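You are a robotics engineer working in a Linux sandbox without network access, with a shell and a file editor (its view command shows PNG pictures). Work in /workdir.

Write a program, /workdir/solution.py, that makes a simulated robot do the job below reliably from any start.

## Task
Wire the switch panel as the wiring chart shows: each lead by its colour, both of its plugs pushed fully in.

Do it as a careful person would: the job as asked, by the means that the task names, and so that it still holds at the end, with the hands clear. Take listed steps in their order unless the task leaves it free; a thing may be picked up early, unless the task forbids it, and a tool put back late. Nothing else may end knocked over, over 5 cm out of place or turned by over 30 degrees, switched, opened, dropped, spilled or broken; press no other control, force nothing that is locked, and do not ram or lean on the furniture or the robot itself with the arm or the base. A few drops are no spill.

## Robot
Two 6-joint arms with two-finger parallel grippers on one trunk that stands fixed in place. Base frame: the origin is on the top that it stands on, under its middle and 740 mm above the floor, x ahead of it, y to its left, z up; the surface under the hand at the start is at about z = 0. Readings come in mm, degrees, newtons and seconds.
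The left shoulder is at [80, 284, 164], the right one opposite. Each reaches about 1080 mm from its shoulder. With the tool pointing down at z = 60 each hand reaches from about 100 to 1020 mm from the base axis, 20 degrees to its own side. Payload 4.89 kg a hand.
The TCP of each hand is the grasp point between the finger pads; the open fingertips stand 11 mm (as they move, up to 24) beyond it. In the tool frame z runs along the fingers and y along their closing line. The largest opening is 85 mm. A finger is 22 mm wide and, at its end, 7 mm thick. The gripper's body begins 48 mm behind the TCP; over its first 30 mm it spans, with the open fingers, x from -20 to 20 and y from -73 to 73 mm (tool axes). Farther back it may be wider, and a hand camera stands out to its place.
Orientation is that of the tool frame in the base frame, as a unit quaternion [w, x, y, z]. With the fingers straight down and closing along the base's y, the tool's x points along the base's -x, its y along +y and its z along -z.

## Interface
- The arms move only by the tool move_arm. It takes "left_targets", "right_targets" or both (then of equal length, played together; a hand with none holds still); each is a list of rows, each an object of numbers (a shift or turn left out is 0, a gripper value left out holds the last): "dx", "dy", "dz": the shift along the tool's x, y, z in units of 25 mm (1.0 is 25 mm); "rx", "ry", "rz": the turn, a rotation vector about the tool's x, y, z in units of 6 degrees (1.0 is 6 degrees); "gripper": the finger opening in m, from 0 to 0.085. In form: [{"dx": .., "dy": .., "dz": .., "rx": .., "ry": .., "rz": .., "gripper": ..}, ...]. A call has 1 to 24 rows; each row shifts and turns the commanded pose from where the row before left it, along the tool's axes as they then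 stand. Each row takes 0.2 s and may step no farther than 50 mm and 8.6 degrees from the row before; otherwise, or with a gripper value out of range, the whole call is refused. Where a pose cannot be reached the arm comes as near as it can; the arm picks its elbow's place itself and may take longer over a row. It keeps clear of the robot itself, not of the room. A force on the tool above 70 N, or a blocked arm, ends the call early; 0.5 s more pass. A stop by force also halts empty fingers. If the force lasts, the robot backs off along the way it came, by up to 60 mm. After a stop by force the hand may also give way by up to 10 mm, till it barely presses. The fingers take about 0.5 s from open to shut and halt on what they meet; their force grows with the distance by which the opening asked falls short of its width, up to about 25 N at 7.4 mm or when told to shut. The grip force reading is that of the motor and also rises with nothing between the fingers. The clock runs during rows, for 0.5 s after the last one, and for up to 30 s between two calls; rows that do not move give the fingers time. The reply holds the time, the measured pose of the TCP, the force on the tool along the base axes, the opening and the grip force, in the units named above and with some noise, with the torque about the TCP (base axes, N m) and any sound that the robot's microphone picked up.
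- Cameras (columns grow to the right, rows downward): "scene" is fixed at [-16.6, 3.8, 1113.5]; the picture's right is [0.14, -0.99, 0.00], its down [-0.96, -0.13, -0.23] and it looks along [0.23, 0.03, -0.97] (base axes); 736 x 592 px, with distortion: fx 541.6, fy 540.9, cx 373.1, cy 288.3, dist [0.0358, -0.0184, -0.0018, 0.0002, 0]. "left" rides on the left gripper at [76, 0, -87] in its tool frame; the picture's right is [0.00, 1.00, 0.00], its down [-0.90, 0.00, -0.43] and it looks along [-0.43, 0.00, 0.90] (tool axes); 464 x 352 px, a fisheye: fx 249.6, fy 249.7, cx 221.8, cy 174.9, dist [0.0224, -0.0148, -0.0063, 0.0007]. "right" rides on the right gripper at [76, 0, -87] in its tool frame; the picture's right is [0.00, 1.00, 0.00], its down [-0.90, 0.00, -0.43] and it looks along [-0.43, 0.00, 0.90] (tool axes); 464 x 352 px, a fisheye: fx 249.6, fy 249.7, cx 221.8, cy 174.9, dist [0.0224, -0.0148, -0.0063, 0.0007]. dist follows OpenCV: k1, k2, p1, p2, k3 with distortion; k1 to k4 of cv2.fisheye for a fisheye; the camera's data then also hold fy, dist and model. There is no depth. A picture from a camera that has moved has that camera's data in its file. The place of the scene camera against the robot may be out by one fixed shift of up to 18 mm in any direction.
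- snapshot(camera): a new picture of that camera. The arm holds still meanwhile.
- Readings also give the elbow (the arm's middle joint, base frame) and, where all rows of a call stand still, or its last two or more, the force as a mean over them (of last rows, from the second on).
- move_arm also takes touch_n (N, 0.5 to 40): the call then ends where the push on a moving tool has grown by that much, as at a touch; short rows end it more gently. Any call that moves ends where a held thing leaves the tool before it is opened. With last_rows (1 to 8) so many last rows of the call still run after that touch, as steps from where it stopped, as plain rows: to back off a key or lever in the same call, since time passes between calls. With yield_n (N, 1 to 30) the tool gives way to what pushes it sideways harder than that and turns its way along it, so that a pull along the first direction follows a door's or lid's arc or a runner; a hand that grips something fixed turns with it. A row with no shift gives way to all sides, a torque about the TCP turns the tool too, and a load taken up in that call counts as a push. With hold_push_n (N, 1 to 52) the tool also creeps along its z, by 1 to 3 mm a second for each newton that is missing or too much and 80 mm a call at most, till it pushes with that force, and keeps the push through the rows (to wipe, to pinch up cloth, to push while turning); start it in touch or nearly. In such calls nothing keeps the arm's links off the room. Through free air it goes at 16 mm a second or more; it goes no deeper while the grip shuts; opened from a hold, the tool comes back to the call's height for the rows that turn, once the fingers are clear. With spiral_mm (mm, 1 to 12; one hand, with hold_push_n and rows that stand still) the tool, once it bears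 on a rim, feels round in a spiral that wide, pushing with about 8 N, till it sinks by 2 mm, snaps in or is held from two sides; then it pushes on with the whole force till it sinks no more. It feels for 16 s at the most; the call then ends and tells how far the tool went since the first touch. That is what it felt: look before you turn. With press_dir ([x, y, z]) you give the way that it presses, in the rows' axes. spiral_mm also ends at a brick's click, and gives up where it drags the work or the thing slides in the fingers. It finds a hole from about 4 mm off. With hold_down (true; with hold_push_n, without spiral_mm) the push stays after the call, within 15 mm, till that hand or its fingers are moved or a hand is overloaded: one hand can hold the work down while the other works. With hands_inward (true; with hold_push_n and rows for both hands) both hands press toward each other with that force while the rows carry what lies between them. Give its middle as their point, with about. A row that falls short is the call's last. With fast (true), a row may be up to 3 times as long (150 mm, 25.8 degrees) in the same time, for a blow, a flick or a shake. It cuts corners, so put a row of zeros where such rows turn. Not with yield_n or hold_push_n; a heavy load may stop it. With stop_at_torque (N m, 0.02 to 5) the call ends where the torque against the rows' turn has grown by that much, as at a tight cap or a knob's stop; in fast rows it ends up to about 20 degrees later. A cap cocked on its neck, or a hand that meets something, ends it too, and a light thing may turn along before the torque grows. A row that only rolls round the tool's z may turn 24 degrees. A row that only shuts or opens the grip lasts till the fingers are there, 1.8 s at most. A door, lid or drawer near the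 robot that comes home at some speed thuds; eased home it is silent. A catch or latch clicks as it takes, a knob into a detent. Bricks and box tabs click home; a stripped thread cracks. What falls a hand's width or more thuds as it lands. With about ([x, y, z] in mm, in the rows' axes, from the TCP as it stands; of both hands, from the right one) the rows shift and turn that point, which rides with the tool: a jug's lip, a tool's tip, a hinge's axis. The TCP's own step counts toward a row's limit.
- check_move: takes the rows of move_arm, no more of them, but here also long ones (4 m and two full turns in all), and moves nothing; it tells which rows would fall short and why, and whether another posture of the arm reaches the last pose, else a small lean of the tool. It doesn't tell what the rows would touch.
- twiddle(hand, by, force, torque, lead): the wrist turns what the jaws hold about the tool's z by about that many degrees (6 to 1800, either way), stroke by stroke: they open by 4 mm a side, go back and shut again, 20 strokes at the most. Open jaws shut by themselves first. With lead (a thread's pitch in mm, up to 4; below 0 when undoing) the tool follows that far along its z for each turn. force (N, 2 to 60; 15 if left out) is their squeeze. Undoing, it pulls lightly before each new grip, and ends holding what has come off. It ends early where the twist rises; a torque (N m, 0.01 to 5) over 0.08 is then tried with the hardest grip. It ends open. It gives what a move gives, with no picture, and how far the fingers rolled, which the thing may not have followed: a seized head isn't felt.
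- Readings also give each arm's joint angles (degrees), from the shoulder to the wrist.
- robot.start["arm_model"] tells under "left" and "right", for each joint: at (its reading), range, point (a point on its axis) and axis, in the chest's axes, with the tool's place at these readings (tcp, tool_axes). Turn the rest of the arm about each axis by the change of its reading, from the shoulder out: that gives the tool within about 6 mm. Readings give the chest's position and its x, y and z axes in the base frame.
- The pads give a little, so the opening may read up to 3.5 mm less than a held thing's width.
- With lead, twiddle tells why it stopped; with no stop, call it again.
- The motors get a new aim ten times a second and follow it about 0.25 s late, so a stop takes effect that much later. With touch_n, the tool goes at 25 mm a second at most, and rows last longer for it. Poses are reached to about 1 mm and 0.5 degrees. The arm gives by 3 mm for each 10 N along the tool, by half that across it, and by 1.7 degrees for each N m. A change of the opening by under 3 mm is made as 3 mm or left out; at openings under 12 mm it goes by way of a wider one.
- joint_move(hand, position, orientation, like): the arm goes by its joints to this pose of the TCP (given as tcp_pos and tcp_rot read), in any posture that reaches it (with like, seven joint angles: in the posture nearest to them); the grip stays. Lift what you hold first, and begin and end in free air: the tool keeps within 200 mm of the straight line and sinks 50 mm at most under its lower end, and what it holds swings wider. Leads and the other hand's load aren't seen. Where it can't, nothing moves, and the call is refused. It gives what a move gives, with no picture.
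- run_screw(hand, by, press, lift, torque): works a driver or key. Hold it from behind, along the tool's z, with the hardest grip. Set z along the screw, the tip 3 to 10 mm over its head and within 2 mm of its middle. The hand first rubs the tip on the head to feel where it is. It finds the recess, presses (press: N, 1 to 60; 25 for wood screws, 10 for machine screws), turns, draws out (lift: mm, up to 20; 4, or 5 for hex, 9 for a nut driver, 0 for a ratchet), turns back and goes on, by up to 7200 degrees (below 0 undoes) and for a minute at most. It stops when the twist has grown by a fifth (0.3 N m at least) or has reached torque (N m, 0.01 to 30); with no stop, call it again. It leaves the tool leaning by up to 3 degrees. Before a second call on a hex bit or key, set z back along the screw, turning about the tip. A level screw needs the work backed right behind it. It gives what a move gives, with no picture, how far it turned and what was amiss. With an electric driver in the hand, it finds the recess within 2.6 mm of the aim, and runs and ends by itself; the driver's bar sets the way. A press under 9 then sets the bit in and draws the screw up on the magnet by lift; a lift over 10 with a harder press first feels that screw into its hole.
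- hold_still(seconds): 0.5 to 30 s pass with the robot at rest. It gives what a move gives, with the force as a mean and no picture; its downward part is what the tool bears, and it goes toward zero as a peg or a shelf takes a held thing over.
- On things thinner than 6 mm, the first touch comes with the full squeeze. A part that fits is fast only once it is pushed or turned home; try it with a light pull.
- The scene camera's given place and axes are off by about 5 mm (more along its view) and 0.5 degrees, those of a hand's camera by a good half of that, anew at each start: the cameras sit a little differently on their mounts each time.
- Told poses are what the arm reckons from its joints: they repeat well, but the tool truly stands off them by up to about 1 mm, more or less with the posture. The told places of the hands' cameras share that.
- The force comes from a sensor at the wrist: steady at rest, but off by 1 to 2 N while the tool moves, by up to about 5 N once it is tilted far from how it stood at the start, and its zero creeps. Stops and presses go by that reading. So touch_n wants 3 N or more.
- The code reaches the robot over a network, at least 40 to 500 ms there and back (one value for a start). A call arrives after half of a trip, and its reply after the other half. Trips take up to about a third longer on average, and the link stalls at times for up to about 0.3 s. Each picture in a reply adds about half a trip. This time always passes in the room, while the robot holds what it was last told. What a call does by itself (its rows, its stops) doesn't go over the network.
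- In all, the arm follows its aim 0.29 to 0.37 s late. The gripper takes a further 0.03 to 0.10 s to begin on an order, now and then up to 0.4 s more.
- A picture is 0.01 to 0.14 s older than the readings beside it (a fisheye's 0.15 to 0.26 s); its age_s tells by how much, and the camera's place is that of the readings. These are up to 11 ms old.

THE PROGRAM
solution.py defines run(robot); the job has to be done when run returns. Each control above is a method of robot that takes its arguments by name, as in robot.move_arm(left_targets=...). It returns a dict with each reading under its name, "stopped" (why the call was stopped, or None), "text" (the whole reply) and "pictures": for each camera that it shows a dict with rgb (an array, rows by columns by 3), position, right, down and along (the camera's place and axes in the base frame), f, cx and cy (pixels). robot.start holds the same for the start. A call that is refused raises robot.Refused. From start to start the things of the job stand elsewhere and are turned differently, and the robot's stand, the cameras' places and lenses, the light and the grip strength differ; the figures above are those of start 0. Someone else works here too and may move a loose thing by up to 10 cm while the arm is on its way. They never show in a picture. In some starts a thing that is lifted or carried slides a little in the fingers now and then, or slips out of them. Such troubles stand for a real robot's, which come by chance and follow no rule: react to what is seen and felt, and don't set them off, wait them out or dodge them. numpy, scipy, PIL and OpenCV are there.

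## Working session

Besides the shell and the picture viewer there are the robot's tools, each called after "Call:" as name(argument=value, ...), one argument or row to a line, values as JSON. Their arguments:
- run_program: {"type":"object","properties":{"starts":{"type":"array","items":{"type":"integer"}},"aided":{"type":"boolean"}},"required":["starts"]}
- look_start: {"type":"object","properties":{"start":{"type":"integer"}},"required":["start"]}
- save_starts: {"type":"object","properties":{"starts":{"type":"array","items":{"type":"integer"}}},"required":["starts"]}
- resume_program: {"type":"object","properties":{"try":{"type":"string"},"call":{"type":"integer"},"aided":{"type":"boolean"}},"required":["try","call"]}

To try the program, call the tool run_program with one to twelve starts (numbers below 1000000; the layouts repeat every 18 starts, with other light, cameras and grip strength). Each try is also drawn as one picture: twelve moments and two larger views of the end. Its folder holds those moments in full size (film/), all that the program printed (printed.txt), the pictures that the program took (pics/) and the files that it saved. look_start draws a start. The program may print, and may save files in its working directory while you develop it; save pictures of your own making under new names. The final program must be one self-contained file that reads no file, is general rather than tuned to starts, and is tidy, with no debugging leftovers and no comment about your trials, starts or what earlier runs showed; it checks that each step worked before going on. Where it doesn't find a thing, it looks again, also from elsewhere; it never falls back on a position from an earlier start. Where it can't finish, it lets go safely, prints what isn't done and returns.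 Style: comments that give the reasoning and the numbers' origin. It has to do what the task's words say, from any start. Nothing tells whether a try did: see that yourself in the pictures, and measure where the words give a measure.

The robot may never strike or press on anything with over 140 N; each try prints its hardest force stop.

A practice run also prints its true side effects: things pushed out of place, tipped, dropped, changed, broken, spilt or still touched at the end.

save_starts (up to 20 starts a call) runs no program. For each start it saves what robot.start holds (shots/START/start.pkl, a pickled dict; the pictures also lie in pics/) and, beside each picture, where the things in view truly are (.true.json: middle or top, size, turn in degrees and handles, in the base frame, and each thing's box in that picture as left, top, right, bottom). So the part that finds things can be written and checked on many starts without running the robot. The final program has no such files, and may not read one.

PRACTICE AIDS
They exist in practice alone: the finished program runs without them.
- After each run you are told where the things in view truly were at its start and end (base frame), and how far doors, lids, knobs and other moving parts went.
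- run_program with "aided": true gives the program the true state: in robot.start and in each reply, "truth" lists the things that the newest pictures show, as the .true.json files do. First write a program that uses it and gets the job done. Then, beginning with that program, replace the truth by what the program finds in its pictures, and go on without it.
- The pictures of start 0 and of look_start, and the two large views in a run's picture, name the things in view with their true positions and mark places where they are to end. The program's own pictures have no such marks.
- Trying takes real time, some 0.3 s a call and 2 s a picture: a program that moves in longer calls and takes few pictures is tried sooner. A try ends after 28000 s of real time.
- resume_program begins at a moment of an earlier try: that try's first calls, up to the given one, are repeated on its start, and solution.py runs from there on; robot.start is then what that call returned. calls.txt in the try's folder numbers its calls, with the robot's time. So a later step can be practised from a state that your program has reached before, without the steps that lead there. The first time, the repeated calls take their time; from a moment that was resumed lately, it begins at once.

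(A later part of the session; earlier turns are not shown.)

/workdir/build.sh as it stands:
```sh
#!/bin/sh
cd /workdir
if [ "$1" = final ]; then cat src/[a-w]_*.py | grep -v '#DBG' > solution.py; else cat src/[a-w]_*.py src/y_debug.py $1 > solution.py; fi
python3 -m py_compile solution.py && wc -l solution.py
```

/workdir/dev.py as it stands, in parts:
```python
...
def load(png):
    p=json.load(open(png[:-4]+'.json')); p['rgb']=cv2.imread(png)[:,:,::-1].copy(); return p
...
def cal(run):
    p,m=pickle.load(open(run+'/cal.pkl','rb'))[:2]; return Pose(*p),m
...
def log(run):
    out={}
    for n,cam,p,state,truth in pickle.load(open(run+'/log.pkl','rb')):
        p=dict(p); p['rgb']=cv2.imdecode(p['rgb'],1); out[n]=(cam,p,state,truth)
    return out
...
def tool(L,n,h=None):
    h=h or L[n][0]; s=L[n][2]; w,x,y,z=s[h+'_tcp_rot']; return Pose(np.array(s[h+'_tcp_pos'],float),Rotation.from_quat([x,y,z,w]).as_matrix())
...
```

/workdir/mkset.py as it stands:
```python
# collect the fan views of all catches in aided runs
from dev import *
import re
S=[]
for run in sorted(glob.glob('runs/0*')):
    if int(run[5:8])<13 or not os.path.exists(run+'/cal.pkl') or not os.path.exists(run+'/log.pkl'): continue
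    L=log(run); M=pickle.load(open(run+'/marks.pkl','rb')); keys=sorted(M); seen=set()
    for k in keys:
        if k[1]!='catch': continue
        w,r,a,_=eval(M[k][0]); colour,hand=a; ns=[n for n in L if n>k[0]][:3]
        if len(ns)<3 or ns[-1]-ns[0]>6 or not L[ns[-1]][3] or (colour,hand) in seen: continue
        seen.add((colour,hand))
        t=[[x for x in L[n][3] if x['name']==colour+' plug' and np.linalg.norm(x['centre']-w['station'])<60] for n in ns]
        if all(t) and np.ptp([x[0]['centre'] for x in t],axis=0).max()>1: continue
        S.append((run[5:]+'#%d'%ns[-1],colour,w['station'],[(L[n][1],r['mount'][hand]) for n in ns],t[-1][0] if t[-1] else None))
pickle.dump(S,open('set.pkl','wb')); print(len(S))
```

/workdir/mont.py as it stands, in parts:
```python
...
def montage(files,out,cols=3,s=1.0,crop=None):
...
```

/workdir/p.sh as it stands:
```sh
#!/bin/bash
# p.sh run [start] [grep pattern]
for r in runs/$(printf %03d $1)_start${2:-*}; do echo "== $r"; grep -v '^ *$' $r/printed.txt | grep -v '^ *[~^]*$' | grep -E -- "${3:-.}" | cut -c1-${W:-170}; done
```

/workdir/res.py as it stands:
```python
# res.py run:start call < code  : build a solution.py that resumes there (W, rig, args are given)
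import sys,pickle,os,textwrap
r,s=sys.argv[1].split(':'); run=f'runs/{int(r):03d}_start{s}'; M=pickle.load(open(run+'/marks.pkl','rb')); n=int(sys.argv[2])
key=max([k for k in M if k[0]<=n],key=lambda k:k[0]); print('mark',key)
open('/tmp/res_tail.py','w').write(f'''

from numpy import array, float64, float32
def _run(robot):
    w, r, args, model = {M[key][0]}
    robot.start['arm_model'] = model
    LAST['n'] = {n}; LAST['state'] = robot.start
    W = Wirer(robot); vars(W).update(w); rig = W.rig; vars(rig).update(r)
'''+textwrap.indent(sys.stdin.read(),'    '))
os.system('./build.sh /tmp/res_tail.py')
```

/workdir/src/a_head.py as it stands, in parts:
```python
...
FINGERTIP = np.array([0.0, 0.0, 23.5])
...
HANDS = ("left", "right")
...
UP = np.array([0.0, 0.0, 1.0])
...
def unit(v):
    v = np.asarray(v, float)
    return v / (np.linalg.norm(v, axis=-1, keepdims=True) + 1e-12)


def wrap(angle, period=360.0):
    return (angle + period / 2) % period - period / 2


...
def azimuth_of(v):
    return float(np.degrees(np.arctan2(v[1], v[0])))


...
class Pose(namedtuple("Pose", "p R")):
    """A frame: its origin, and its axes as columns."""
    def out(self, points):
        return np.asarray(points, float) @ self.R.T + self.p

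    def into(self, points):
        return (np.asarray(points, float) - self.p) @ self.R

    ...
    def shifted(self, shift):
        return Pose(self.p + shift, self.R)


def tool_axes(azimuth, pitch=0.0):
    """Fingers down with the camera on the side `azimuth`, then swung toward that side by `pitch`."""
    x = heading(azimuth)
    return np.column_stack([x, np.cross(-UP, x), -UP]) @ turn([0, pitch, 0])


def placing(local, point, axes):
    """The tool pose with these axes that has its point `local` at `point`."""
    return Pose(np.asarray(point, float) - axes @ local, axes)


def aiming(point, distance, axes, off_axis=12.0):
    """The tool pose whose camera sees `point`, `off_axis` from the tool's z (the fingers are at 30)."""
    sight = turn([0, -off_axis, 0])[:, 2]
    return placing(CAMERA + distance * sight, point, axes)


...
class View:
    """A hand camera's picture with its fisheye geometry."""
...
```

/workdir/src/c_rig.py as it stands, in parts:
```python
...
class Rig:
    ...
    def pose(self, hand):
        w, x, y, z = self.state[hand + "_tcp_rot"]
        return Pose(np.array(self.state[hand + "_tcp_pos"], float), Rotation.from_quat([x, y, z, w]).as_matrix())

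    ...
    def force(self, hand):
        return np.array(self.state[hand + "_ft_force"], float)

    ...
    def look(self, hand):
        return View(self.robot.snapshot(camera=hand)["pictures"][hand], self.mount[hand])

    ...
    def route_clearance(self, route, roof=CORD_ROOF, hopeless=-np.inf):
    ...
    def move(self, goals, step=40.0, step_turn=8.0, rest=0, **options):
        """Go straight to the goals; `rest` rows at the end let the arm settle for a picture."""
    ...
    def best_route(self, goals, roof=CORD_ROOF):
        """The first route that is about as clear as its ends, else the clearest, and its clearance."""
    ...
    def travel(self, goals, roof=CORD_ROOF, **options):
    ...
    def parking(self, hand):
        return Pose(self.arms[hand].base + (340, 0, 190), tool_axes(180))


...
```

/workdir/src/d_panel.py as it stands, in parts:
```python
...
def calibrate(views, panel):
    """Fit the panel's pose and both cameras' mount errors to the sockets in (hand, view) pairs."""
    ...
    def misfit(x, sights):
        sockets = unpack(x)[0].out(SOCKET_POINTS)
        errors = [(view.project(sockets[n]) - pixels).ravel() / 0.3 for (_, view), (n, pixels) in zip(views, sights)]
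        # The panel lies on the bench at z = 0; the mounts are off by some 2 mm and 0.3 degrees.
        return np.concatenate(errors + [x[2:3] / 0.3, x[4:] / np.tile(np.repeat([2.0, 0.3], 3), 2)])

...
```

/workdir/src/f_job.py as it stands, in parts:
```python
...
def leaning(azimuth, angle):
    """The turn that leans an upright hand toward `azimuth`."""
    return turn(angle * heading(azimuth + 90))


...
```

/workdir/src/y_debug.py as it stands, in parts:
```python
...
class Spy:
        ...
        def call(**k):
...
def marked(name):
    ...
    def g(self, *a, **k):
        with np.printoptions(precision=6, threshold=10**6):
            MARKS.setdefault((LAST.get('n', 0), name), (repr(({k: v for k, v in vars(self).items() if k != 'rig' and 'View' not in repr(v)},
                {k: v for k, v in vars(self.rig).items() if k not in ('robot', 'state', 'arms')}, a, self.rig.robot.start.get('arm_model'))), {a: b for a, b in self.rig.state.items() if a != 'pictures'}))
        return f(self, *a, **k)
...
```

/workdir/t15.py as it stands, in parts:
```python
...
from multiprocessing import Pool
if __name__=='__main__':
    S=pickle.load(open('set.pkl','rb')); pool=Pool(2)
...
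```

```bash
cd /workdir && W=130 ./p.sh 16 15 | sed -n 17,36p; python3 res.py 16:15 96 <<'E'
print(rig.force('left'),rig.force('right'))
for h in HANDS: rig.look(h)
robot.snapshot(camera='scene')
E
```

```text
#73 carry 11.64 (SWITCH 2 BOARD L) (73.42 -16.58) 15 13.33
#79 plug_in left SWITCH 2 73.42 TRUE d=[0.7 -0.2 -2.1] tilt 1 yaw -107.0
#81     start [-0.1 -0.2 8.2] [-3.1 -0.1 3.4]
#82     press [-0.33 0.13 0.29] [-6.7 2.0 21.9] (snap)
#83     press [-0.33 0.13 0.19] [-6.9 2.0 21.9] (snap)
#86   in True TRUE d=[-0.1 -0.2 -1.3] tilt 1 yaw -107.0
#87 plug_in right BOARD L -16.58 TRUE d=[1.0 0.3 -2.0] tilt 1 yaw 163.0
#89     start [-0.7 -0.1 7.5] [-2.9 0.3 3.9]
#90     press [-0.64 -0.20 0.39] [-7.9 -3.9 21.0] (snap)
#91     press [-0.64 -0.10 0.39] [-8.7 -6.8 24.5] (snap)
#94   in True TRUE d=[-0.1 -0.1 -1.3] tilt 0 yaw 163.0
#96       STOP stopped in row 11 (left hand): the force on the tool changed by as much as was asked; the commanded pose now l
red lead: stopped in row 11 (left hand): the force on the tool changed by as much as was asked; the commanded pose now lies on the
#97       heard: pop
#98       heard: thud
#100 pick orange ((9.07 right [253.4 -249.0 6.0] 84.00)) (0.00 0.00)
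#106   width 12.00
#107 station (-22.80 [360.0 -284.9 140.0])
#119 catch left ([7.5 0.0 2.5] [-0.04 0.09 -0.99])
#119   fit [8.4 -1.0 2.3] [0.05 -0.06 -1.00] 74.69 0.04 TRUE d=[-0.4 -0.0 -1.3] tilt 4 yaw -105.0
mark (86, 'plug_in')  File "solution.py", line 1375
    [-0.501146,  0.      ,  0.865363]]))}, 'widths': {'right': 12.0, 'left': 12.0}, 'ready': {'left', 'right'}, 'station': array([360.      , 225.061214, 140.      ]), 'plugged': {}, 'failures': 0, 'random': Generator(PCG64) at 0x7F560A322CE0, 'aim': array([165.029757,  -0.329942,  62.812478])}, {'mount': {'left': array([ 0.607544,  0.330673, -0.754826, -0.282188, -0.005309,  0.198177]), 'right': array([ 2.028508,  5.136222, -4.364614,  0.116066,  0.180844,  0.065815])}, 'panel': Pose(p=array([241.062607, -29.938786,   1.310842]), R=array([[ 0.999998,  0.001922,  0.      ],
                                                                                                                                                                                                                ^^^^^^^^^^^^^^^^^^^
SyntaxError: invalid syntax. Perhaps you forgot a comma?
```

Call:
resume_program(
  try="016_start15",
  call=96,
)

```text
start 15: the program crashed; ended at 181 s after 0 calls; force stops 0; side effects: sp red lead is still touched; picture: runs/017_start15/film.png
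truly, at the start (base frame, mm): brown lead middle [29.0, 243.0, 3.0]; brown plug middle [56.0, 162.0, 6.0], turned -54.0 degrees; brown plug middle [92.0, 186.0, 6.0], turned -62.0 degrees; red lead middle [86.0, -245.0, 3.0]; red plug middle [25.0, -184.0, 6.0], turned -60.0 degrees; red plug middle [63.0, -162.0, 6.0], turned -58.0 degrees; blue lead middle [252.0, 299.0, 3.0]; blue plug middle [205.0, 227.0, 6.0], turned -106.0 degrees; blue plug middle [247.0, 213.0, 6.0], turned -111.0 degrees; orange lead middle [223.0, -325.0, 3.0]; orange plug middle [211.0, -240.0, 6.0], turned -103.0 degrees; orange plug middle [255.0, -246.0, 6.0], turned -99.0 degrees; yellow lead middle [322.0, 273.0, 3.0]; yellow plug middle [340.0, 189.0, 6.0], turned -64.0 degrees; yellow plug middle [379.0, 209.0, 6.0], turned -69.0 degrees; purple lead middle [316.0, -376.0, 3.0]
truly, at the end (base frame, mm): brown lead middle [29.0, 243.0, 3.0]; brown plug middle [56.0, 162.0, 6.0], turned -54.0 degrees; brown plug middle [92.0, 186.0, 6.0], turned -62.0 degrees; red lead middle [216.0, 11.0, 118.0]; red plug middle [241.0, -10.0, 41.0], turned 163.0 degrees; red plug middle [163.0, -7.0, 41.0], turned -106.0 degrees; blue lead middle [252.0, 299.0, 3.0]; blue plug middle [205.0, 227.0, 6.0], turned -106.0 degrees; blue plug middle [247.0, 213.0, 6.0], turned -111.0 degrees; orange lead middle [223.0, -325.0, 3.0]; orange plug middle [211.0, -240.0, 6.0], turned -103.0 degrees; orange plug middle [255.0, -246.0, 6.0], turned -99.0 degrees; yellow lead middle [322.0, 273.0, 3.0]; yellow plug middle [340.0, 189.0, 6.0], turned -64.0 degrees; yellow plug middle [379.0, 209.0, 6.0], turned -69.0 degrees; purple lead middle [316.0, -376.0, 3.0]
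Traceback (most recent call last):
  File "solution.py", line 1375
    [-0.501146,  0.      ,  0.865363]]))}, 'widths': {'right': 12.0, 'left': 12.0}, 'ready': {'left', 'right'}, 'station': array([360.      , 225.061214, 140.      ]), 'plugged': {}, 'failures': 0, 'random': Generator(PCG64) at 0x7F560A322CE0, 'aim': array([165.029757,  -0.329942,  62.812478])}, {'mount': {'left': array([ 0.607544,  0.330673, -0.754826, -0.282188, -0.005309,  0.198177]), 'right': array([ 2.028508,  5.136222, -4.364614,  0.116066,  0.180844,  0.065815])}, 'panel': Pose(p=array([241.062607, -29.938786,   1.310842]), R=array([[ 0.999998,  0.001922,  0.      ],
                                                                                                                                                                                                                ^^^^^^^^^^^^^^^^^^^
SyntaxError: invalid syntax. Perhaps you forgot a comma?
```

```bash
cd /workdir && python3 - <<'E'
import glob,pickle,re
s=open('src/y_debug.py').read().replace("if k != 'rig' and","if k not in ('rig', 'random') and"); open('src/y_debug.py','w').write(s)
for f in glob.glob('runs/016*/marks.pkl'):
    M=pickle.load(open(f,'rb')); pickle.dump({k:(re.sub(r", 'random': Generator\(PCG64\) at \w+","",v[0]),v[1]) for k,v in M.items()},open(f,'wb'))
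E
ls runs/017_start15/film
```

```text
00_0s.png
01_16s.png
02_38s.png
03_52s.png
04_64s.png
05_77s.png
06_97s.png
07_109s.png
08_124s.png
09_140s.png
10_169s.png
11_181s.png
```

View /workdir/runs/017_start15/film.png

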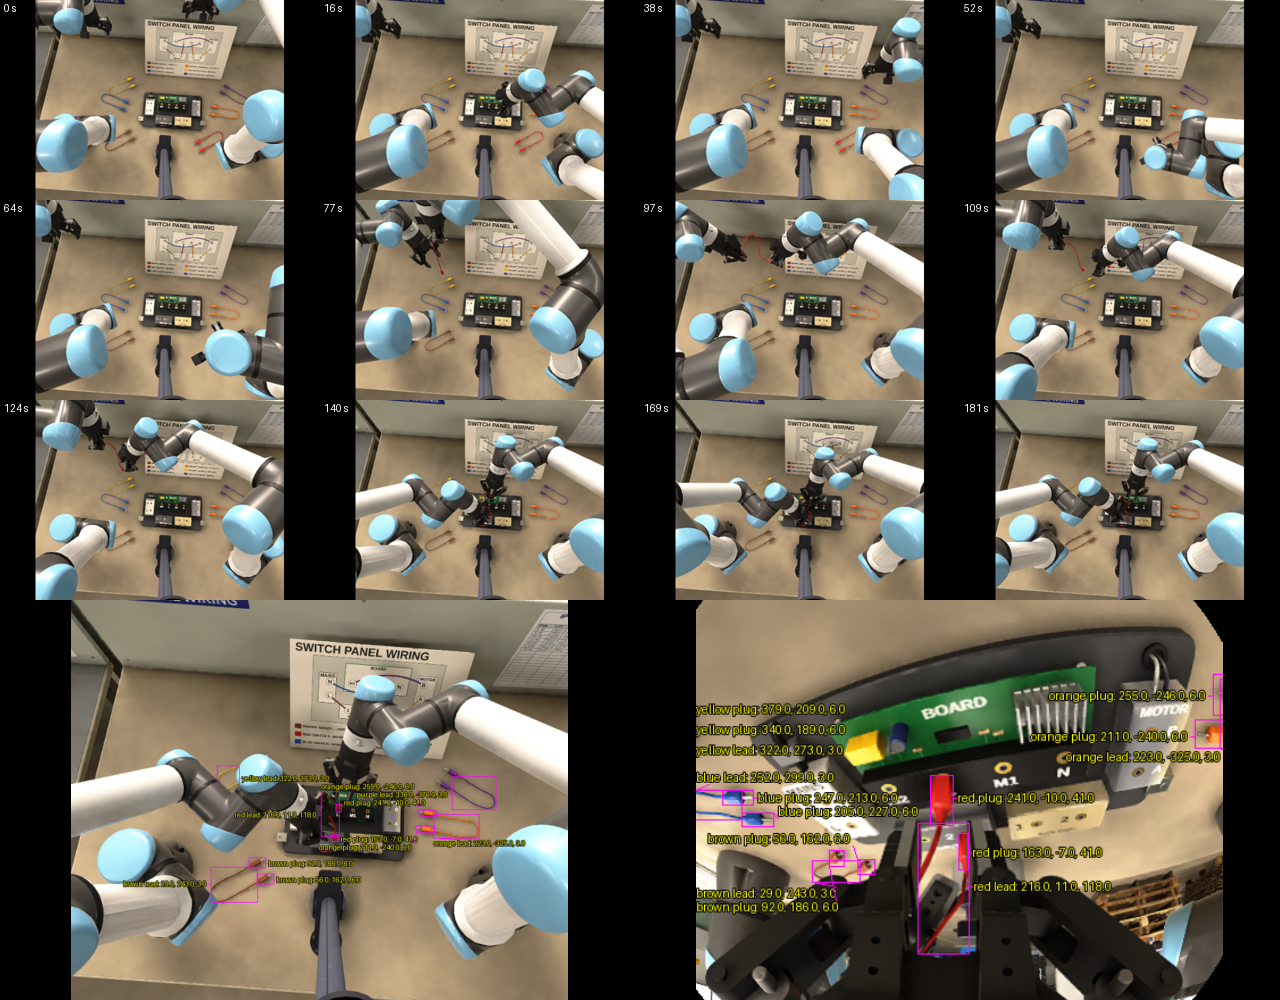

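```bash
cd /workdir && python3 res.py 16:15 96 <<'E'
print(rig.force('left'),rig.force('right'))
for h in HANDS: rig.look(h)
tip=rig.pose('left').p
rig.move({'right':rig.pose('right').shifted(-70*rig.pose('right').R[:,2])},step=10)
for az,p in ((330,-35),(280,-45),(245,-40)):
    g={'right':aiming(tip+(0,10,15),230,tool_axes(az,p),5)}
    print(rig.best_route(g)[1])
    if rig.best_route(g)[1]>0: rig.travel(g,rest=3); rig.look('right')
E
```

```text
1392 solution.py
mark (86, 'plug_in')
```

Call:
resume_program(
  try="016_start15",
  call=96,
)

```text
start 15: the program ran to its end; ended at 184 s after 3 calls; force stops 0; side effects: sp red lead is still touched; picture: runs/018_start15/film.png
truly, at the start (base frame, mm): brown lead middle [29.0, 243.0, 3.0]; brown plug middle [56.0, 162.0, 6.0], turned -54.0 degrees; brown plug middle [92.0, 186.0, 6.0], turned -62.0 degrees; red lead middle [86.0, -245.0, 3.0]; red plug middle [25.0, -184.0, 6.0], turned -60.0 degrees; red plug middle [63.0, -162.0, 6.0], turned -58.0 degrees; blue lead middle [252.0, 299.0, 3.0]; blue plug middle [205.0, 227.0, 6.0], turned -106.0 degrees; blue plug middle [247.0, 213.0, 6.0], turned -111.0 degrees; orange lead middle [223.0, -325.0, 3.0]; orange plug middle [211.0, -240.0, 6.0], turned -103.0 degrees; orange plug middle [255.0, -246.0, 6.0], turned -99.0 degrees; yellow lead middle [322.0, 273.0, 3.0]; yellow plug middle [340.0, 189.0, 6.0], turned -64.0 degrees; yellow plug middle [379.0, 209.0, 6.0], turned -69.0 degrees; purple lead middle [316.0, -376.0, 3.0]
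truly, at the end (base frame, mm): brown lead middle [29.0, 243.0, 3.0]; brown plug middle [56.0, 162.0, 6.0], turned -54.0 degrees; brown plug middle [92.0, 186.0, 6.0], turned -62.0 degrees; red lead middle [216.0, 11.0, 118.0]; red plug middle [241.0, -10.0, 41.0], turned 163.0 degrees; red plug middle [163.0, -7.0, 41.0], turned -106.0 degrees; blue lead middle [252.0, 299.0, 3.0]; blue plug middle [205.0, 227.0, 6.0], turned -106.0 degrees; blue plug middle [247.0, 213.0, 6.0], turned -111.0 degrees; orange lead middle [223.0, -325.0, 3.0]; orange plug middle [211.0, -240.0, 6.0], turned -103.0 degrees; orange plug middle [255.0, -246.0, 6.0], turned -99.0 degrees; yellow lead middle [322.0, 273.0, 3.0]; yellow plug middle [340.0, 189.0, 6.0], turned -64.0 degrees; yellow plug middle [379.0, 209.0, 6.0], turned -69.0 degrees; purple lead middle [316.0, -376.0, 3.0]
```

```bash
cd /workdir && ./p.sh 18; python3 - <<'E'
from dev import *
A=log('runs/016_start15'); B=log('runs/018_start15')
ims=[L[n][1]['rgb'][110:,60:400,::-1].copy() for L,n in ((A,86),(A,94),(B,97),(B,98))]
ims=[(255*(i/255.)**0.6).astype(np.uint8) for i in ims]
montage(ims,'v/a.png',2,2.0)
print(tool(B,97).into([216,11,118]), tool(B,97).p, tool(B,98).p)
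for n in (86,94): print([ (np.round(tool(A,n,'left').into(t['corners'])),t['top_z']) for t in A[n][3] if t['name']=='red lead'])
E
```

```text
== runs/018_start15
[ 1.1 -1.1 -5.4] [ 0.6 -0.8 -1. ]
-37.116926362078104
-37.116926362078104
-37.116926362078104
end at 184.0 
[ -5.37  46.72 -20.59] [169.5  19.1  97.8] [267.4 -20.3 101.4]
[(array([[ -26.,    9.,  -11.],
       [  -1.,   77.,  -26.],
       [ -14.,   65., -108.],
       [  -9.,    1.,   -3.]]), 167.0)]
[(array([[-26.,  10., -12.],
       [  7.,  76., -12.],
       [ -6.,  76., -96.],
       [ -9.,   1.,  -3.]]), 155.0)]
```

View /workdir/v/a.png

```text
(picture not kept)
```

```bash
cd /workdir && f() { W=125 ./p.sh 16 $1 | awk -v a=$2 -v b=$3 '/^#/{n=substr($1,2)+0} n>=a&&n<=b' | grep -v "STOP\|press" | sed -E 's/the force on the tool.*/TOUCH/; s/ +/ /g'; }; echo 2; f 2 250 400 | grep -v " fit"; echo 5; f 5 95 260 | grep -v " fit"; declare -f f > f.sh
```

```text
2
#254 pick purple ((24.99 right [417.0 -249.5 6.0] 54.00)) (0.00 0.00)
purple lead: stopped in row 6 (right hand): TOUCH
#263 pick purple ((25.00 right [417.6 -250.2 6.0] 54.00)) (0.00 0.00)
purple lead: stopped in row 6 (right hand): TOUCH
#272 pick purple ((28.20 right [417.3 -249.6 6.0] -126.00)) (0.00 0.00)
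#278 width 12.00
#279 station (24.56 [400.0 -284.8 140.0])
#291 catch left ([-2.5 0.0 12.5] [0.06 0.09 -0.99])
#299 width 12.00 [4.0 0.1 20.7] 
#299 hand_over 28.05
#312 catch right None
#319 catch right None
#326 catch right None
purple lead: no plug was seen to hang still
#326 station (24.71 [400.0 -284.8 140.0])
#329 heard: thud, thud
#336 pick purple ((-9.49 right [340.1 -325.7 6.0] -126.00)) (0.18 0.14)
purple lead: stopped in row 2 (right hand): TOUCH
#345 pick purple ((35.83 right [331.5 -320.0 6.0] 60.00)) (0.00 0.00)
purple lead: stopped in row 6 (right hand): TOUCH
#354 pick purple ((36.02 right [331.5 -320.0 6.0] -120.00)) (0.00 0.00)
#360 width 12.00
#361 station (28.61 [400.0 -284.8 140.0])
#373 catch left ([5.0 7.5 2.5] [0.38 -0.14 -0.91])
#381 width 12.40 [3.8 0.2 20.4] 
#381 hand_over 28.55
#394 catch right ([17.5 7.5 -2.5] [0.07 -0.20 -0.98])
5
#96 in True TRUE d=[-0.3 0.1 -2.0] tilt 2 yaw 178.0
#104 pick orange ((27.07 right [333.3 -353.4 6.0] 96.00)) (0.01 0.00)
#110 width 11.90
#111 station (13.34 [440.0 174.9 140.0])
#123 catch left ([2.5 -7.5 12.5] [-0.19 -0.08 -0.98])
#130 catch left ([2.5 -7.5 12.5] [-0.19 -0.08 -0.98])
#137 catch left ([5.0 -7.5 15.0] [-0.31 -0.59 -0.74])
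orange lead: no plug was seen to hang still
#137 station (42.23 [440.0 174.9 140.0])
#146 catch left ([2.5 -5.0 15.0] [-0.17 0.12 -0.98])
#153 catch left ([2.5 -5.0 15.0] [-0.17 0.12 -0.98])
#160 catch left ([2.5 -7.5 12.5] [-0.19 -0.25 -0.95])
orange lead: no plug was seen to hang still
#160 station (45.56 [440.0 174.9 140.0])
#169 catch left ([2.5 -5.0 2.5] [0.03 -0.10 -0.99])
#176 catch left ([2.5 -5.0 2.5] [-0.07 -0.08 -0.99])
#183 catch left ([0.0 -5.0 10.0] [-0.21 0.02 -0.98])
orange lead: no plug was seen to hang still
#183 station (46.51 [440.0 174.9 140.0])
#201 search (ora 0.11/0.20 blu 0.15/0.00 0.20/0.00 pur 0.06/0.00 0.26/0.00 bro 0.06/0.00 0.08/0.00 yel 0.21/0.00 0.26/0.00)
#201 pick orange ((-27.95 left [434.2 197.3 6.0] -72.00)) (0.20)
orange lead: stopped in row 6 (left hand): TOUCH
#210 pick orange ((-19.50 left [434.6 199.3 6.0] 108.00)) (0.17)
orange lead: stopped in row 5 (left hand): TOUCH
#219 pick orange ((-14.82 left [434.5 197.9 6.0] -72.00)) (0.18)
#225 width 17.30
#226 station (53.81 [440.0 174.9 140.0])
#238 catch right ([10.0 2.5 0.0] [0.31 0.00 -0.95])
#246 width 11.90 [4.5 0.7 20.9] TRUE d=[1.0 -0.0 -1.5] tilt 19 yaw 19.0
#246 hand_over 71.48
orange lead: a plug slipped out of the fingers
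#255 pick orange ((32.28 left [411.3 256.1 6.0] 78.00)) (0.00 0.11)
orange lead: stopped in row 6 (left hand): TOUCH
```

```bash
cd /workdir && cat > mm.py <<'E'
# mm.py cols scale run:start:call,call.. ... [c=x0,y0,x1,y1]
from dev import *
cols=int(sys.argv[1]); sc=float(sys.argv[2]); ims=[]; crop=[0,0,999,999]
for a in sys.argv[3:]:
    if a.startswith('c='): crop=[int(v) for v in a[2:].split(',')]
for a in sys.argv[3:]:
    if a.startswith('c='): continue
    r,s,ns=a.split(':'); L=log(f'runs/{int(r):03d}_start{s}')
    for n in ns.split(','):
        n=min(k for k in L if k>=int(n)); im=L[n][1]['rgb'][crop[1]:crop[3],crop[0]:crop[2],::-1].copy(); cv2.putText(im,f'{s}:{n}{L[n][0][0]}',(3,14),0,0.5,(0,255,0),1); ims.append(im)
montage(ims,'v/a.png',cols,sc)
E
python3 mm.py 4 1.3 16:2:257,291,312,339 16:5:119,123,204,258 c=90,30,370,290; python3 - <<'E'
from dev import *
for r in sorted(glob.glob('runs/016*')): c=cal(r); print(r[-7:],c[0].p,c[1]['left'],c[1]['right'])
E
. ./f.sh; f 11 340 640 | grep -v " fit"
```

```text
_start0 [341.03 -29.82   0.81] [ 1.73 -0.2   3.61 -0.02  0.02 -0.  ] [-0.77  1.65  0.93 -0.23  0.3  -0.06]
start11 [340.7   69.83   2.71] [-2.61  5.71 -0.01 -0.13  0.24 -0.44] [-2.48  1.79 -2.13 -0.02  0.09 -0.18]
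start14 [340.68 -30.78   1.72] [ 2.29 -3.54 -1.56  0.08 -0.12 -0.16] [ 1.37  1.76  3.46 -0.21  0.25 -0.06]
start15 [241.06 -29.94   1.31] [ 0.61  0.33 -0.75 -0.28 -0.01  0.2 ] [ 2.03  5.14 -4.36  0.12  0.18  0.07]
_start2 [340.92 -29.77  -0.11] [-3.15 -1.61  3.67 -0.2   0.43 -0.12] [-1.34 -4.25  2.03 -0.4   0.24  0.26]
_start5 [340.31 -80.12   1.96] [-3.29  2.95  3.4   0.16  0.49  0.11] [-5.31 -0.7   1.24 -0.    0.13 -0.14]
#351 catch right ([0.0 -5.0 15.0] [-0.07 -0.08 -0.99])
#359 width 12.00 [3.9 -0.0 20.8] TRUE d=[-0.3 4.4 -2.0] tilt 4 yaw 5.0
#359 hand_over 27.72
#373 catch left None
#380 catch left None
#387 catch left None
brown lead: no plug was seen to hang still
#387 station (24.73 [400.0 324.8 140.0])
#396 catch left None
#403 catch left None
#410 catch left None
brown lead: no plug was seen to hang still
#410 station (25.20 [400.0 324.8 140.0])
#419 catch left None
#426 catch left None
#433 catch left None
brown lead: no plug was seen to hang still
#433 station (27.02 [400.0 324.8 140.0])
brown lead: stopped in row 7 (right hand): the held thing left the tool; the commanded pose is now the measured one
#447 heard: thud
#458 search (bro 0.03/0.02 0.24/0.00 yel 0.16/0.00 0.17/0.00)
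#458 pick brown ((30.59 left [108.5 116.9 6.0] 102.00)) (0.02 0.00)
#464 width 12.30
#465 station (17.12 [440.0 -185.2 140.0])
#476 catch right ([-17.5 10.0 5.0] [0.06 0.09 -0.99])
#484 width 12.00 [3.6 0.0 19.9] TRUE d=[0.4 -0.0 -2.6] tilt 6 yaw -96.0
#484 hand_over 69.78
#497 catch left ([10.0 -10.0 5.0] [-0.04 0.09 -0.99])
#505 width 12.00 [3.9 0.0 20.1] TRUE d=[-0.2 -2.3 -5.6] tilt 3 yaw 76.0
#505 carry 32.35 (MAINS L SWITCH 1) (41.11 -138.89) 30 30.55
brown lead: a plug slipped out of the fingers
#506 hand_over 71.67
#508 heard: thud
brown lead: stopped in row 8 (right hand): the held thing left the tool; the commanded pose is now the measured one
#508 station (39.96 [440.0 -185.2 140.0])
#528 search (bro 0.14/0.02 yel 0.18/0.00 0.16/0.00)
#528 pick brown ((32.14 right [367.8 -312.0 6.0] -162.00)) (0.02)
brown lead: the plug is no longer where it was
#543 search (bro 0.11/0.00 yel 0.17/0.00 0.13/0.00)
#543 pick brown ((39.62 right [367.4 -318.7 6.0] 36.00)) (0.00)
brown lead: the plug is no longer where it was
#558 search (bro 0.11/0.00 0.06/0.00 yel 0.14/0.00 0.11/0.00)
#558 pick brown ((52.02 right [367.4 -318.7 6.0] 36.00)) (0.00 0.00)
brown lead: the plug is no longer where it was
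#565 pick yellow ((25.64 left [442.4 282.0 6.0] -96.00)) (0.00 0.00)
#571 width 12.00
#572 station (23.77 [400.0 324.8 140.0])
#584 catch right ([0.0 2.5 7.5] [0.03 -0.10 -0.99])
#592 width 12.00 [4.2 0.4 20.3] TRUE d=[0.2 -0.5 -2.3] tilt 3 yaw -103.0
#592 hand_over 72.72
#605 catch left ([0.0 0.0 5.0] [0.11 0.18 -0.98])
#613 width 12.00 [3.6 0.0 20.3] TRUE d=[0.5 0.4 -3.5] tilt 4 yaw 73.0
#613 carry 24.50 (CUT-OUT 2 MOTOR A) (161.19 -63.81) 30 9.31
#619 plug_in left CUT-OUT 2 161.19 TRUE d=[0.7 0.3 -3.4] tilt 1 yaw 160.0
#621 start [-0.4 0.0 10.1] [-2.8 0.1 7.8]
#627 in True TRUE d=[0.1 0.4 -2.7] tilt 0 yaw 161.0
#628 plug_in right MOTOR A -63.81 TRUE d=[0.6 -0.4 -2.6] tilt 4 yaw -64.0
#630 start [0.3 -0.5 13.6] [-3.7 -4.1 18.7]
#631 spiral [-2.4 1.4 6.2] [-0.30 -0.30 0.60]
#638 in True TRUE d=[-1.0 0.2 -2.7] tilt 2 yaw -64.0
```

View /workdir/v/a.png

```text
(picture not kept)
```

```bash
cd /workdir && python3 mm.py 3 1.1 16:11:359,369,373,392,531,546 16:2:299,308,310; python3 - <<'E'
from dev import *
L=log('runs/016_start11')
for n in (359,369,373,392,415):
    n=min(k for k in L if k>=n); print(n,[round(L[n][2][h+'_gripper_width']) for h in HANDS],[(t['centre'],t['tilt'],[np.round(tool(L,n,h).into(t['centre'])) for h in HANDS]) for t in L[n][3] if t['name']=='brown plug'])
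E
```

```text
359 [12, 12] [([400.0, 325.0, 151.0], 4, [array([ 38.,  -0., 283.]), array([ 2., -0., 26.])]), ([401.0, 365.0, 412.0], 99, [array([-1., -0., 22.]), array([-187.,    8., -159.])])]
369 [60, 12] [([400.0, 278.0, 351.0], 34, [array([-144.,   24.,  -77.]), array([ 3.,  1., 26.])]), ([515.0, 455.0, 262.0], 50, [array([  83.,   28., -106.]), array([-175., -114.,  114.])])]
373 [60, 12] [([400.0, 278.0, 351.0], 34, [array([-150.,   -0.,  -74.]), array([ 3.,  1., 26.])]), ([428.0, 488.0, 260.0], 42, [array([  77.,   28., -100.]), array([-208.,  -27.,  116.])])]
392 [60, 12] [([400.0, 279.0, 352.0], 34, [array([-145.,   23.,  -79.]), array([ 3., -0., 26.])]), ([414.0, 433.0, 190.0], 9, [array([ 56., -45.,  -8.]), array([-152.,  -14.,  188.])])]
415 [60, 12] [([373.0, 287.0, 352.0], 34, [array([-146.,   21.,  -78.]), array([ 2.,  0., 26.])]), ([467.0, 415.0, 188.0], 10, [array([ 60., -48.,  -7.]), array([-156.,   -4.,  190.])])]
```

View /workdir/v/a.png

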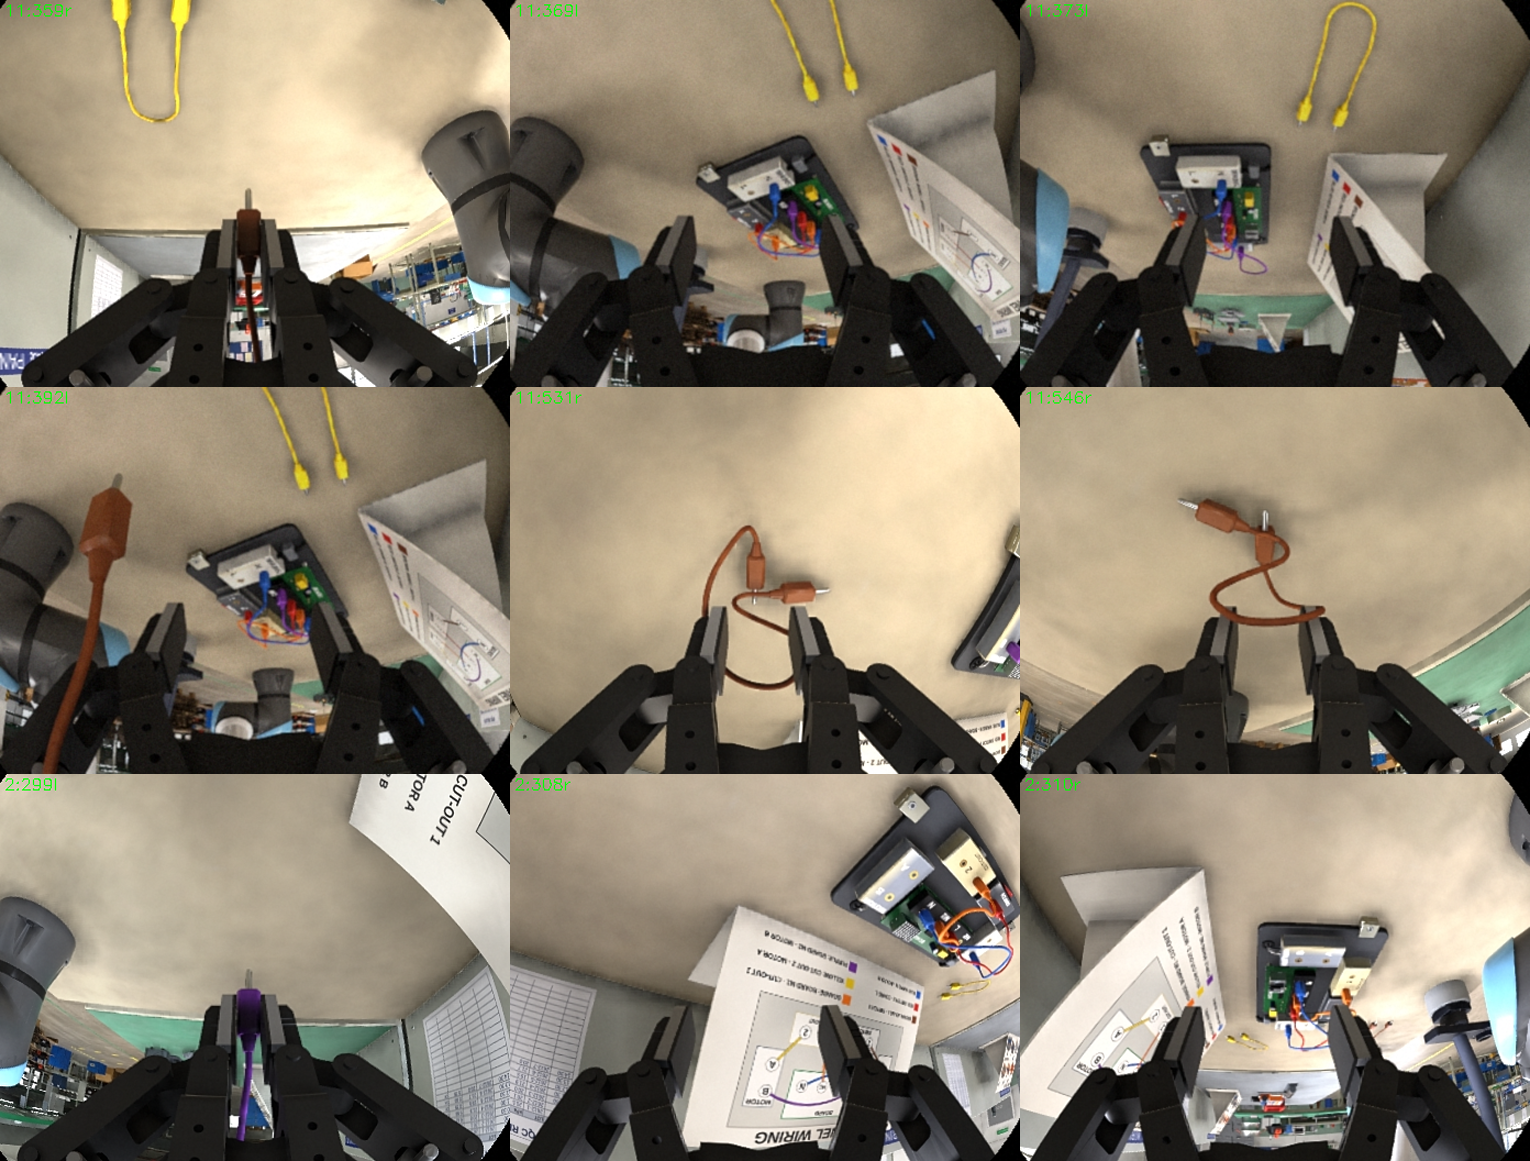

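```bash
cd /workdir && python3 res.py 16:15 95 <<'E'
r=rig.pose('right'); rig.move({'right':r.shifted(-130*r.R[:,2])},step=10); rig.move({'right':rig.pose('right').shifted(UP*100)}); rig.move({'right':rig.parking('right')})
l=rig.pose('left'); base=l.shifted(-32*l.R[:,2]); rig.move({'left':base},step=8)
def tr(name,legs):
    try:
        for g in legs: rig.move({'left':g},step=5,step_turn=3,touch_n=4)
        print(name,'FREE',rig.pose('left').p); return True
    except Trouble as e:
        p=rig.pose('left'); print(name,'hooked',p.p-l.p,rig.force('left')@p.R,np.array(rig.state['left_wrist_torque'])@p.R*1000); rig.look('left'); rig.move({'left':base},step=8,step_turn=4)
tip=base.out(FINGERTIP); out=unit(l.R[:,0]*(1,1,0)); y=l.R[:,1]
def lean(a): return placing(FINGERTIP,tip+UP*8,leaning(azimuth_of(y),a)@l.R)
for name,legs in (('straight',[base.shifted(-120*l.R[:,2])]),('up',[base.shifted(120*UP)]),('lean20',[lean(20),lean(20).shifted(-120*l.R[:,2])]),('lean35',[lean(35),lean(35).shifted(-120*l.R[:,2])]),('lean50',[lean(50),lean(50).shifted(-120*l.R[:,2])])):
    print(round(rig.route_clearance([{'left':g} for g in legs],0)),end=' ')
    if tr(name,legs): break
E
cat > t19.py <<'E'
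from dev import *
import dev,t12
from multiprocessing import Pool
src=open('src/d_panel.py').read()
def recal(a):
    run,sig=a; L=log(run); M=pickle.load(open(run+'/marks.pkl','rb')); P0=cal(run)[0]
    exec(src.replace('x[2:3] / 0.3','x[2:3] / %f'%sig),vars(dev))
    ns=list(L); views=[(L[n][0],View(L[n][1])) for n in ns[:7]]
    if sum(h=='left' for h,_ in views)<3 or views[1][0]=='left': views=[(L[n][0],View(L[n][1])) for n in ns[:8]]
    return dev.calibrate(views,Pose(P0.p*(1,1,0),P0.R))
if __name__=='__main__':
    S=pickle.load(open('set.pkl','rb')); pool=Pool(2); runs=sorted({c[0].split('#')[0] for c in S}); cams={r:{n:v[0] for n,v in log('runs/'+r).items()} for r in runs}
    for sig in (0.3,0.003):
        C=dict(zip(runs,pool.map(recal,[('runs/'+r,sig) for r in runs])))
        T=[(a,b,c,[(p,C[a.split('#')[0]][1][cams[a.split('#')[0]][int(a.split('#')[1])]]) for p,m in ps],t) for a,b,c,ps,t in S]
        E=np.array([e for _,_,e in pool.map(t12.one,T) if e is not None])
        print(sig,len(E),'mean',np.nanmean(E,0)[:5],'std',np.nanstd(E,0)[:5]); print(np.array([(wrap(p.p[0]-341,50),wrap(p.p[1]+30,50),p.p[2]) for p,_ in C.values()]).T)
E
python3 mkset.py; OMP_NUM_THREADS=1 python3 t19.py
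```

```text
1397 solution.py
mark (86, 'plug_in')
117
0.3 114 mean [-0.07 -0.13 -1.4   0.35  0.37] std [0.64 0.68 0.89 0.71 3.64]
[[ 0.08 -0.48 -0.08 -0.16 -0.25 -0.71  0.03 -0.3  -0.32  0.06 -0.08 -0.69]
 [ 0.2  -0.05  0.07  0.15 -0.39 -0.1   0.18 -0.17 -0.78  0.06  0.23 -0.12]
 [ 0.96  0.38  1.64  0.02  2.    2.14  0.81  2.71  1.72  1.31 -0.11  1.96]]
0.003 114 mean [ 0.01 -0.13 -0.66  0.37  0.37] std [0.64 0.68 0.71 0.73 3.7 ]
[[ 0.08 -0.48 -0.08 -0.16 -0.22 -0.56  0.02 -0.12 -0.27  0.07 -0.09 -0.51]
 [ 0.25 -0.02  0.11  0.15 -0.29  0.14  0.22  0.25 -0.75  0.09  0.23  0.17]
 [ 0.    0.    0.    0.    0.    0.    0.    0.    0.    0.   -0.    0.  ]]
```

Call:
resume_program(
  try="016_start15",
  call=95,
)

```text
start 15: the program ran to its end; ended at 206 s after 13 calls; force stops 0; side effects: none; picture: runs/019_start15/film.png
truly, at the start (base frame, mm): brown lead middle [29.0, 243.0, 3.0]; brown plug middle [56.0, 162.0, 6.0], turned -54.0 degrees; brown plug middle [92.0, 186.0, 6.0], turned -62.0 degrees; red lead middle [86.0, -245.0, 3.0]; red plug middle [25.0, -184.0, 6.0], turned -60.0 degrees; red plug middle [63.0, -162.0, 6.0], turned -58.0 degrees; blue lead middle [252.0, 299.0, 3.0]; blue plug middle [205.0, 227.0, 6.0], turned -106.0 degrees; blue plug middle [247.0, 213.0, 6.0], turned -111.0 degrees; orange lead middle [223.0, -325.0, 3.0]; orange plug middle [211.0, -240.0, 6.0], turned -103.0 degrees; orange plug middle [255.0, -246.0, 6.0], turned -99.0 degrees; yellow lead middle [322.0, 273.0, 3.0]; yellow plug middle [340.0, 189.0, 6.0], turned -64.0 degrees; yellow plug middle [379.0, 209.0, 6.0], turned -69.0 degrees; purple lead middle [316.0, -376.0, 3.0]
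truly, at the end (base frame, mm): brown lead middle [29.0, 243.0, 3.0]; brown plug middle [56.0, 162.0, 6.0], turned -54.0 degrees; brown plug middle [92.0, 186.0, 6.0], turned -62.0 degrees; red lead middle [216.0, 13.0, 111.0]; red plug middle [241.0, -11.0, 41.0], turned 163.0 degrees; red plug middle [163.0, -7.0, 41.0], turned -106.0 degrees; blue lead middle [252.0, 299.0, 3.0]; blue plug middle [205.0, 227.0, 6.0], turned -106.0 degrees; blue plug middle [247.0, 213.0, 6.0], turned -111.0 degrees; orange lead middle [223.0, -325.0, 3.0]; orange plug middle [211.0, -240.0, 6.0], turned -103.0 degrees; orange plug middle [255.0, -246.0, 6.0], turned -99.0 degrees; yellow lead middle [322.0, 273.0, 3.0]; yellow plug middle [340.0, 189.0, 6.0], turned -64.0 degrees; yellow plug middle [379.0, 209.0, 6.0], turned -69.0 degrees; purple lead middle [316.0, -376.0, 3.0]
```

```bash
cd /workdir && ./p.sh 19 | grep -v STOP
```

```text
== runs/019_start15
straight hooked [ 4.6 19.4 33.5] [1.8 0.5 3.8] [ 252.  -191.1  -75.4]
up hooked [ 4.8 15.1 35.7] [ 1.2 -0.1  3.2] [147.7 -79.2 -73. ]
31 lean20 FREE [192.8  70.5 202.8]
end at 205.5 
```

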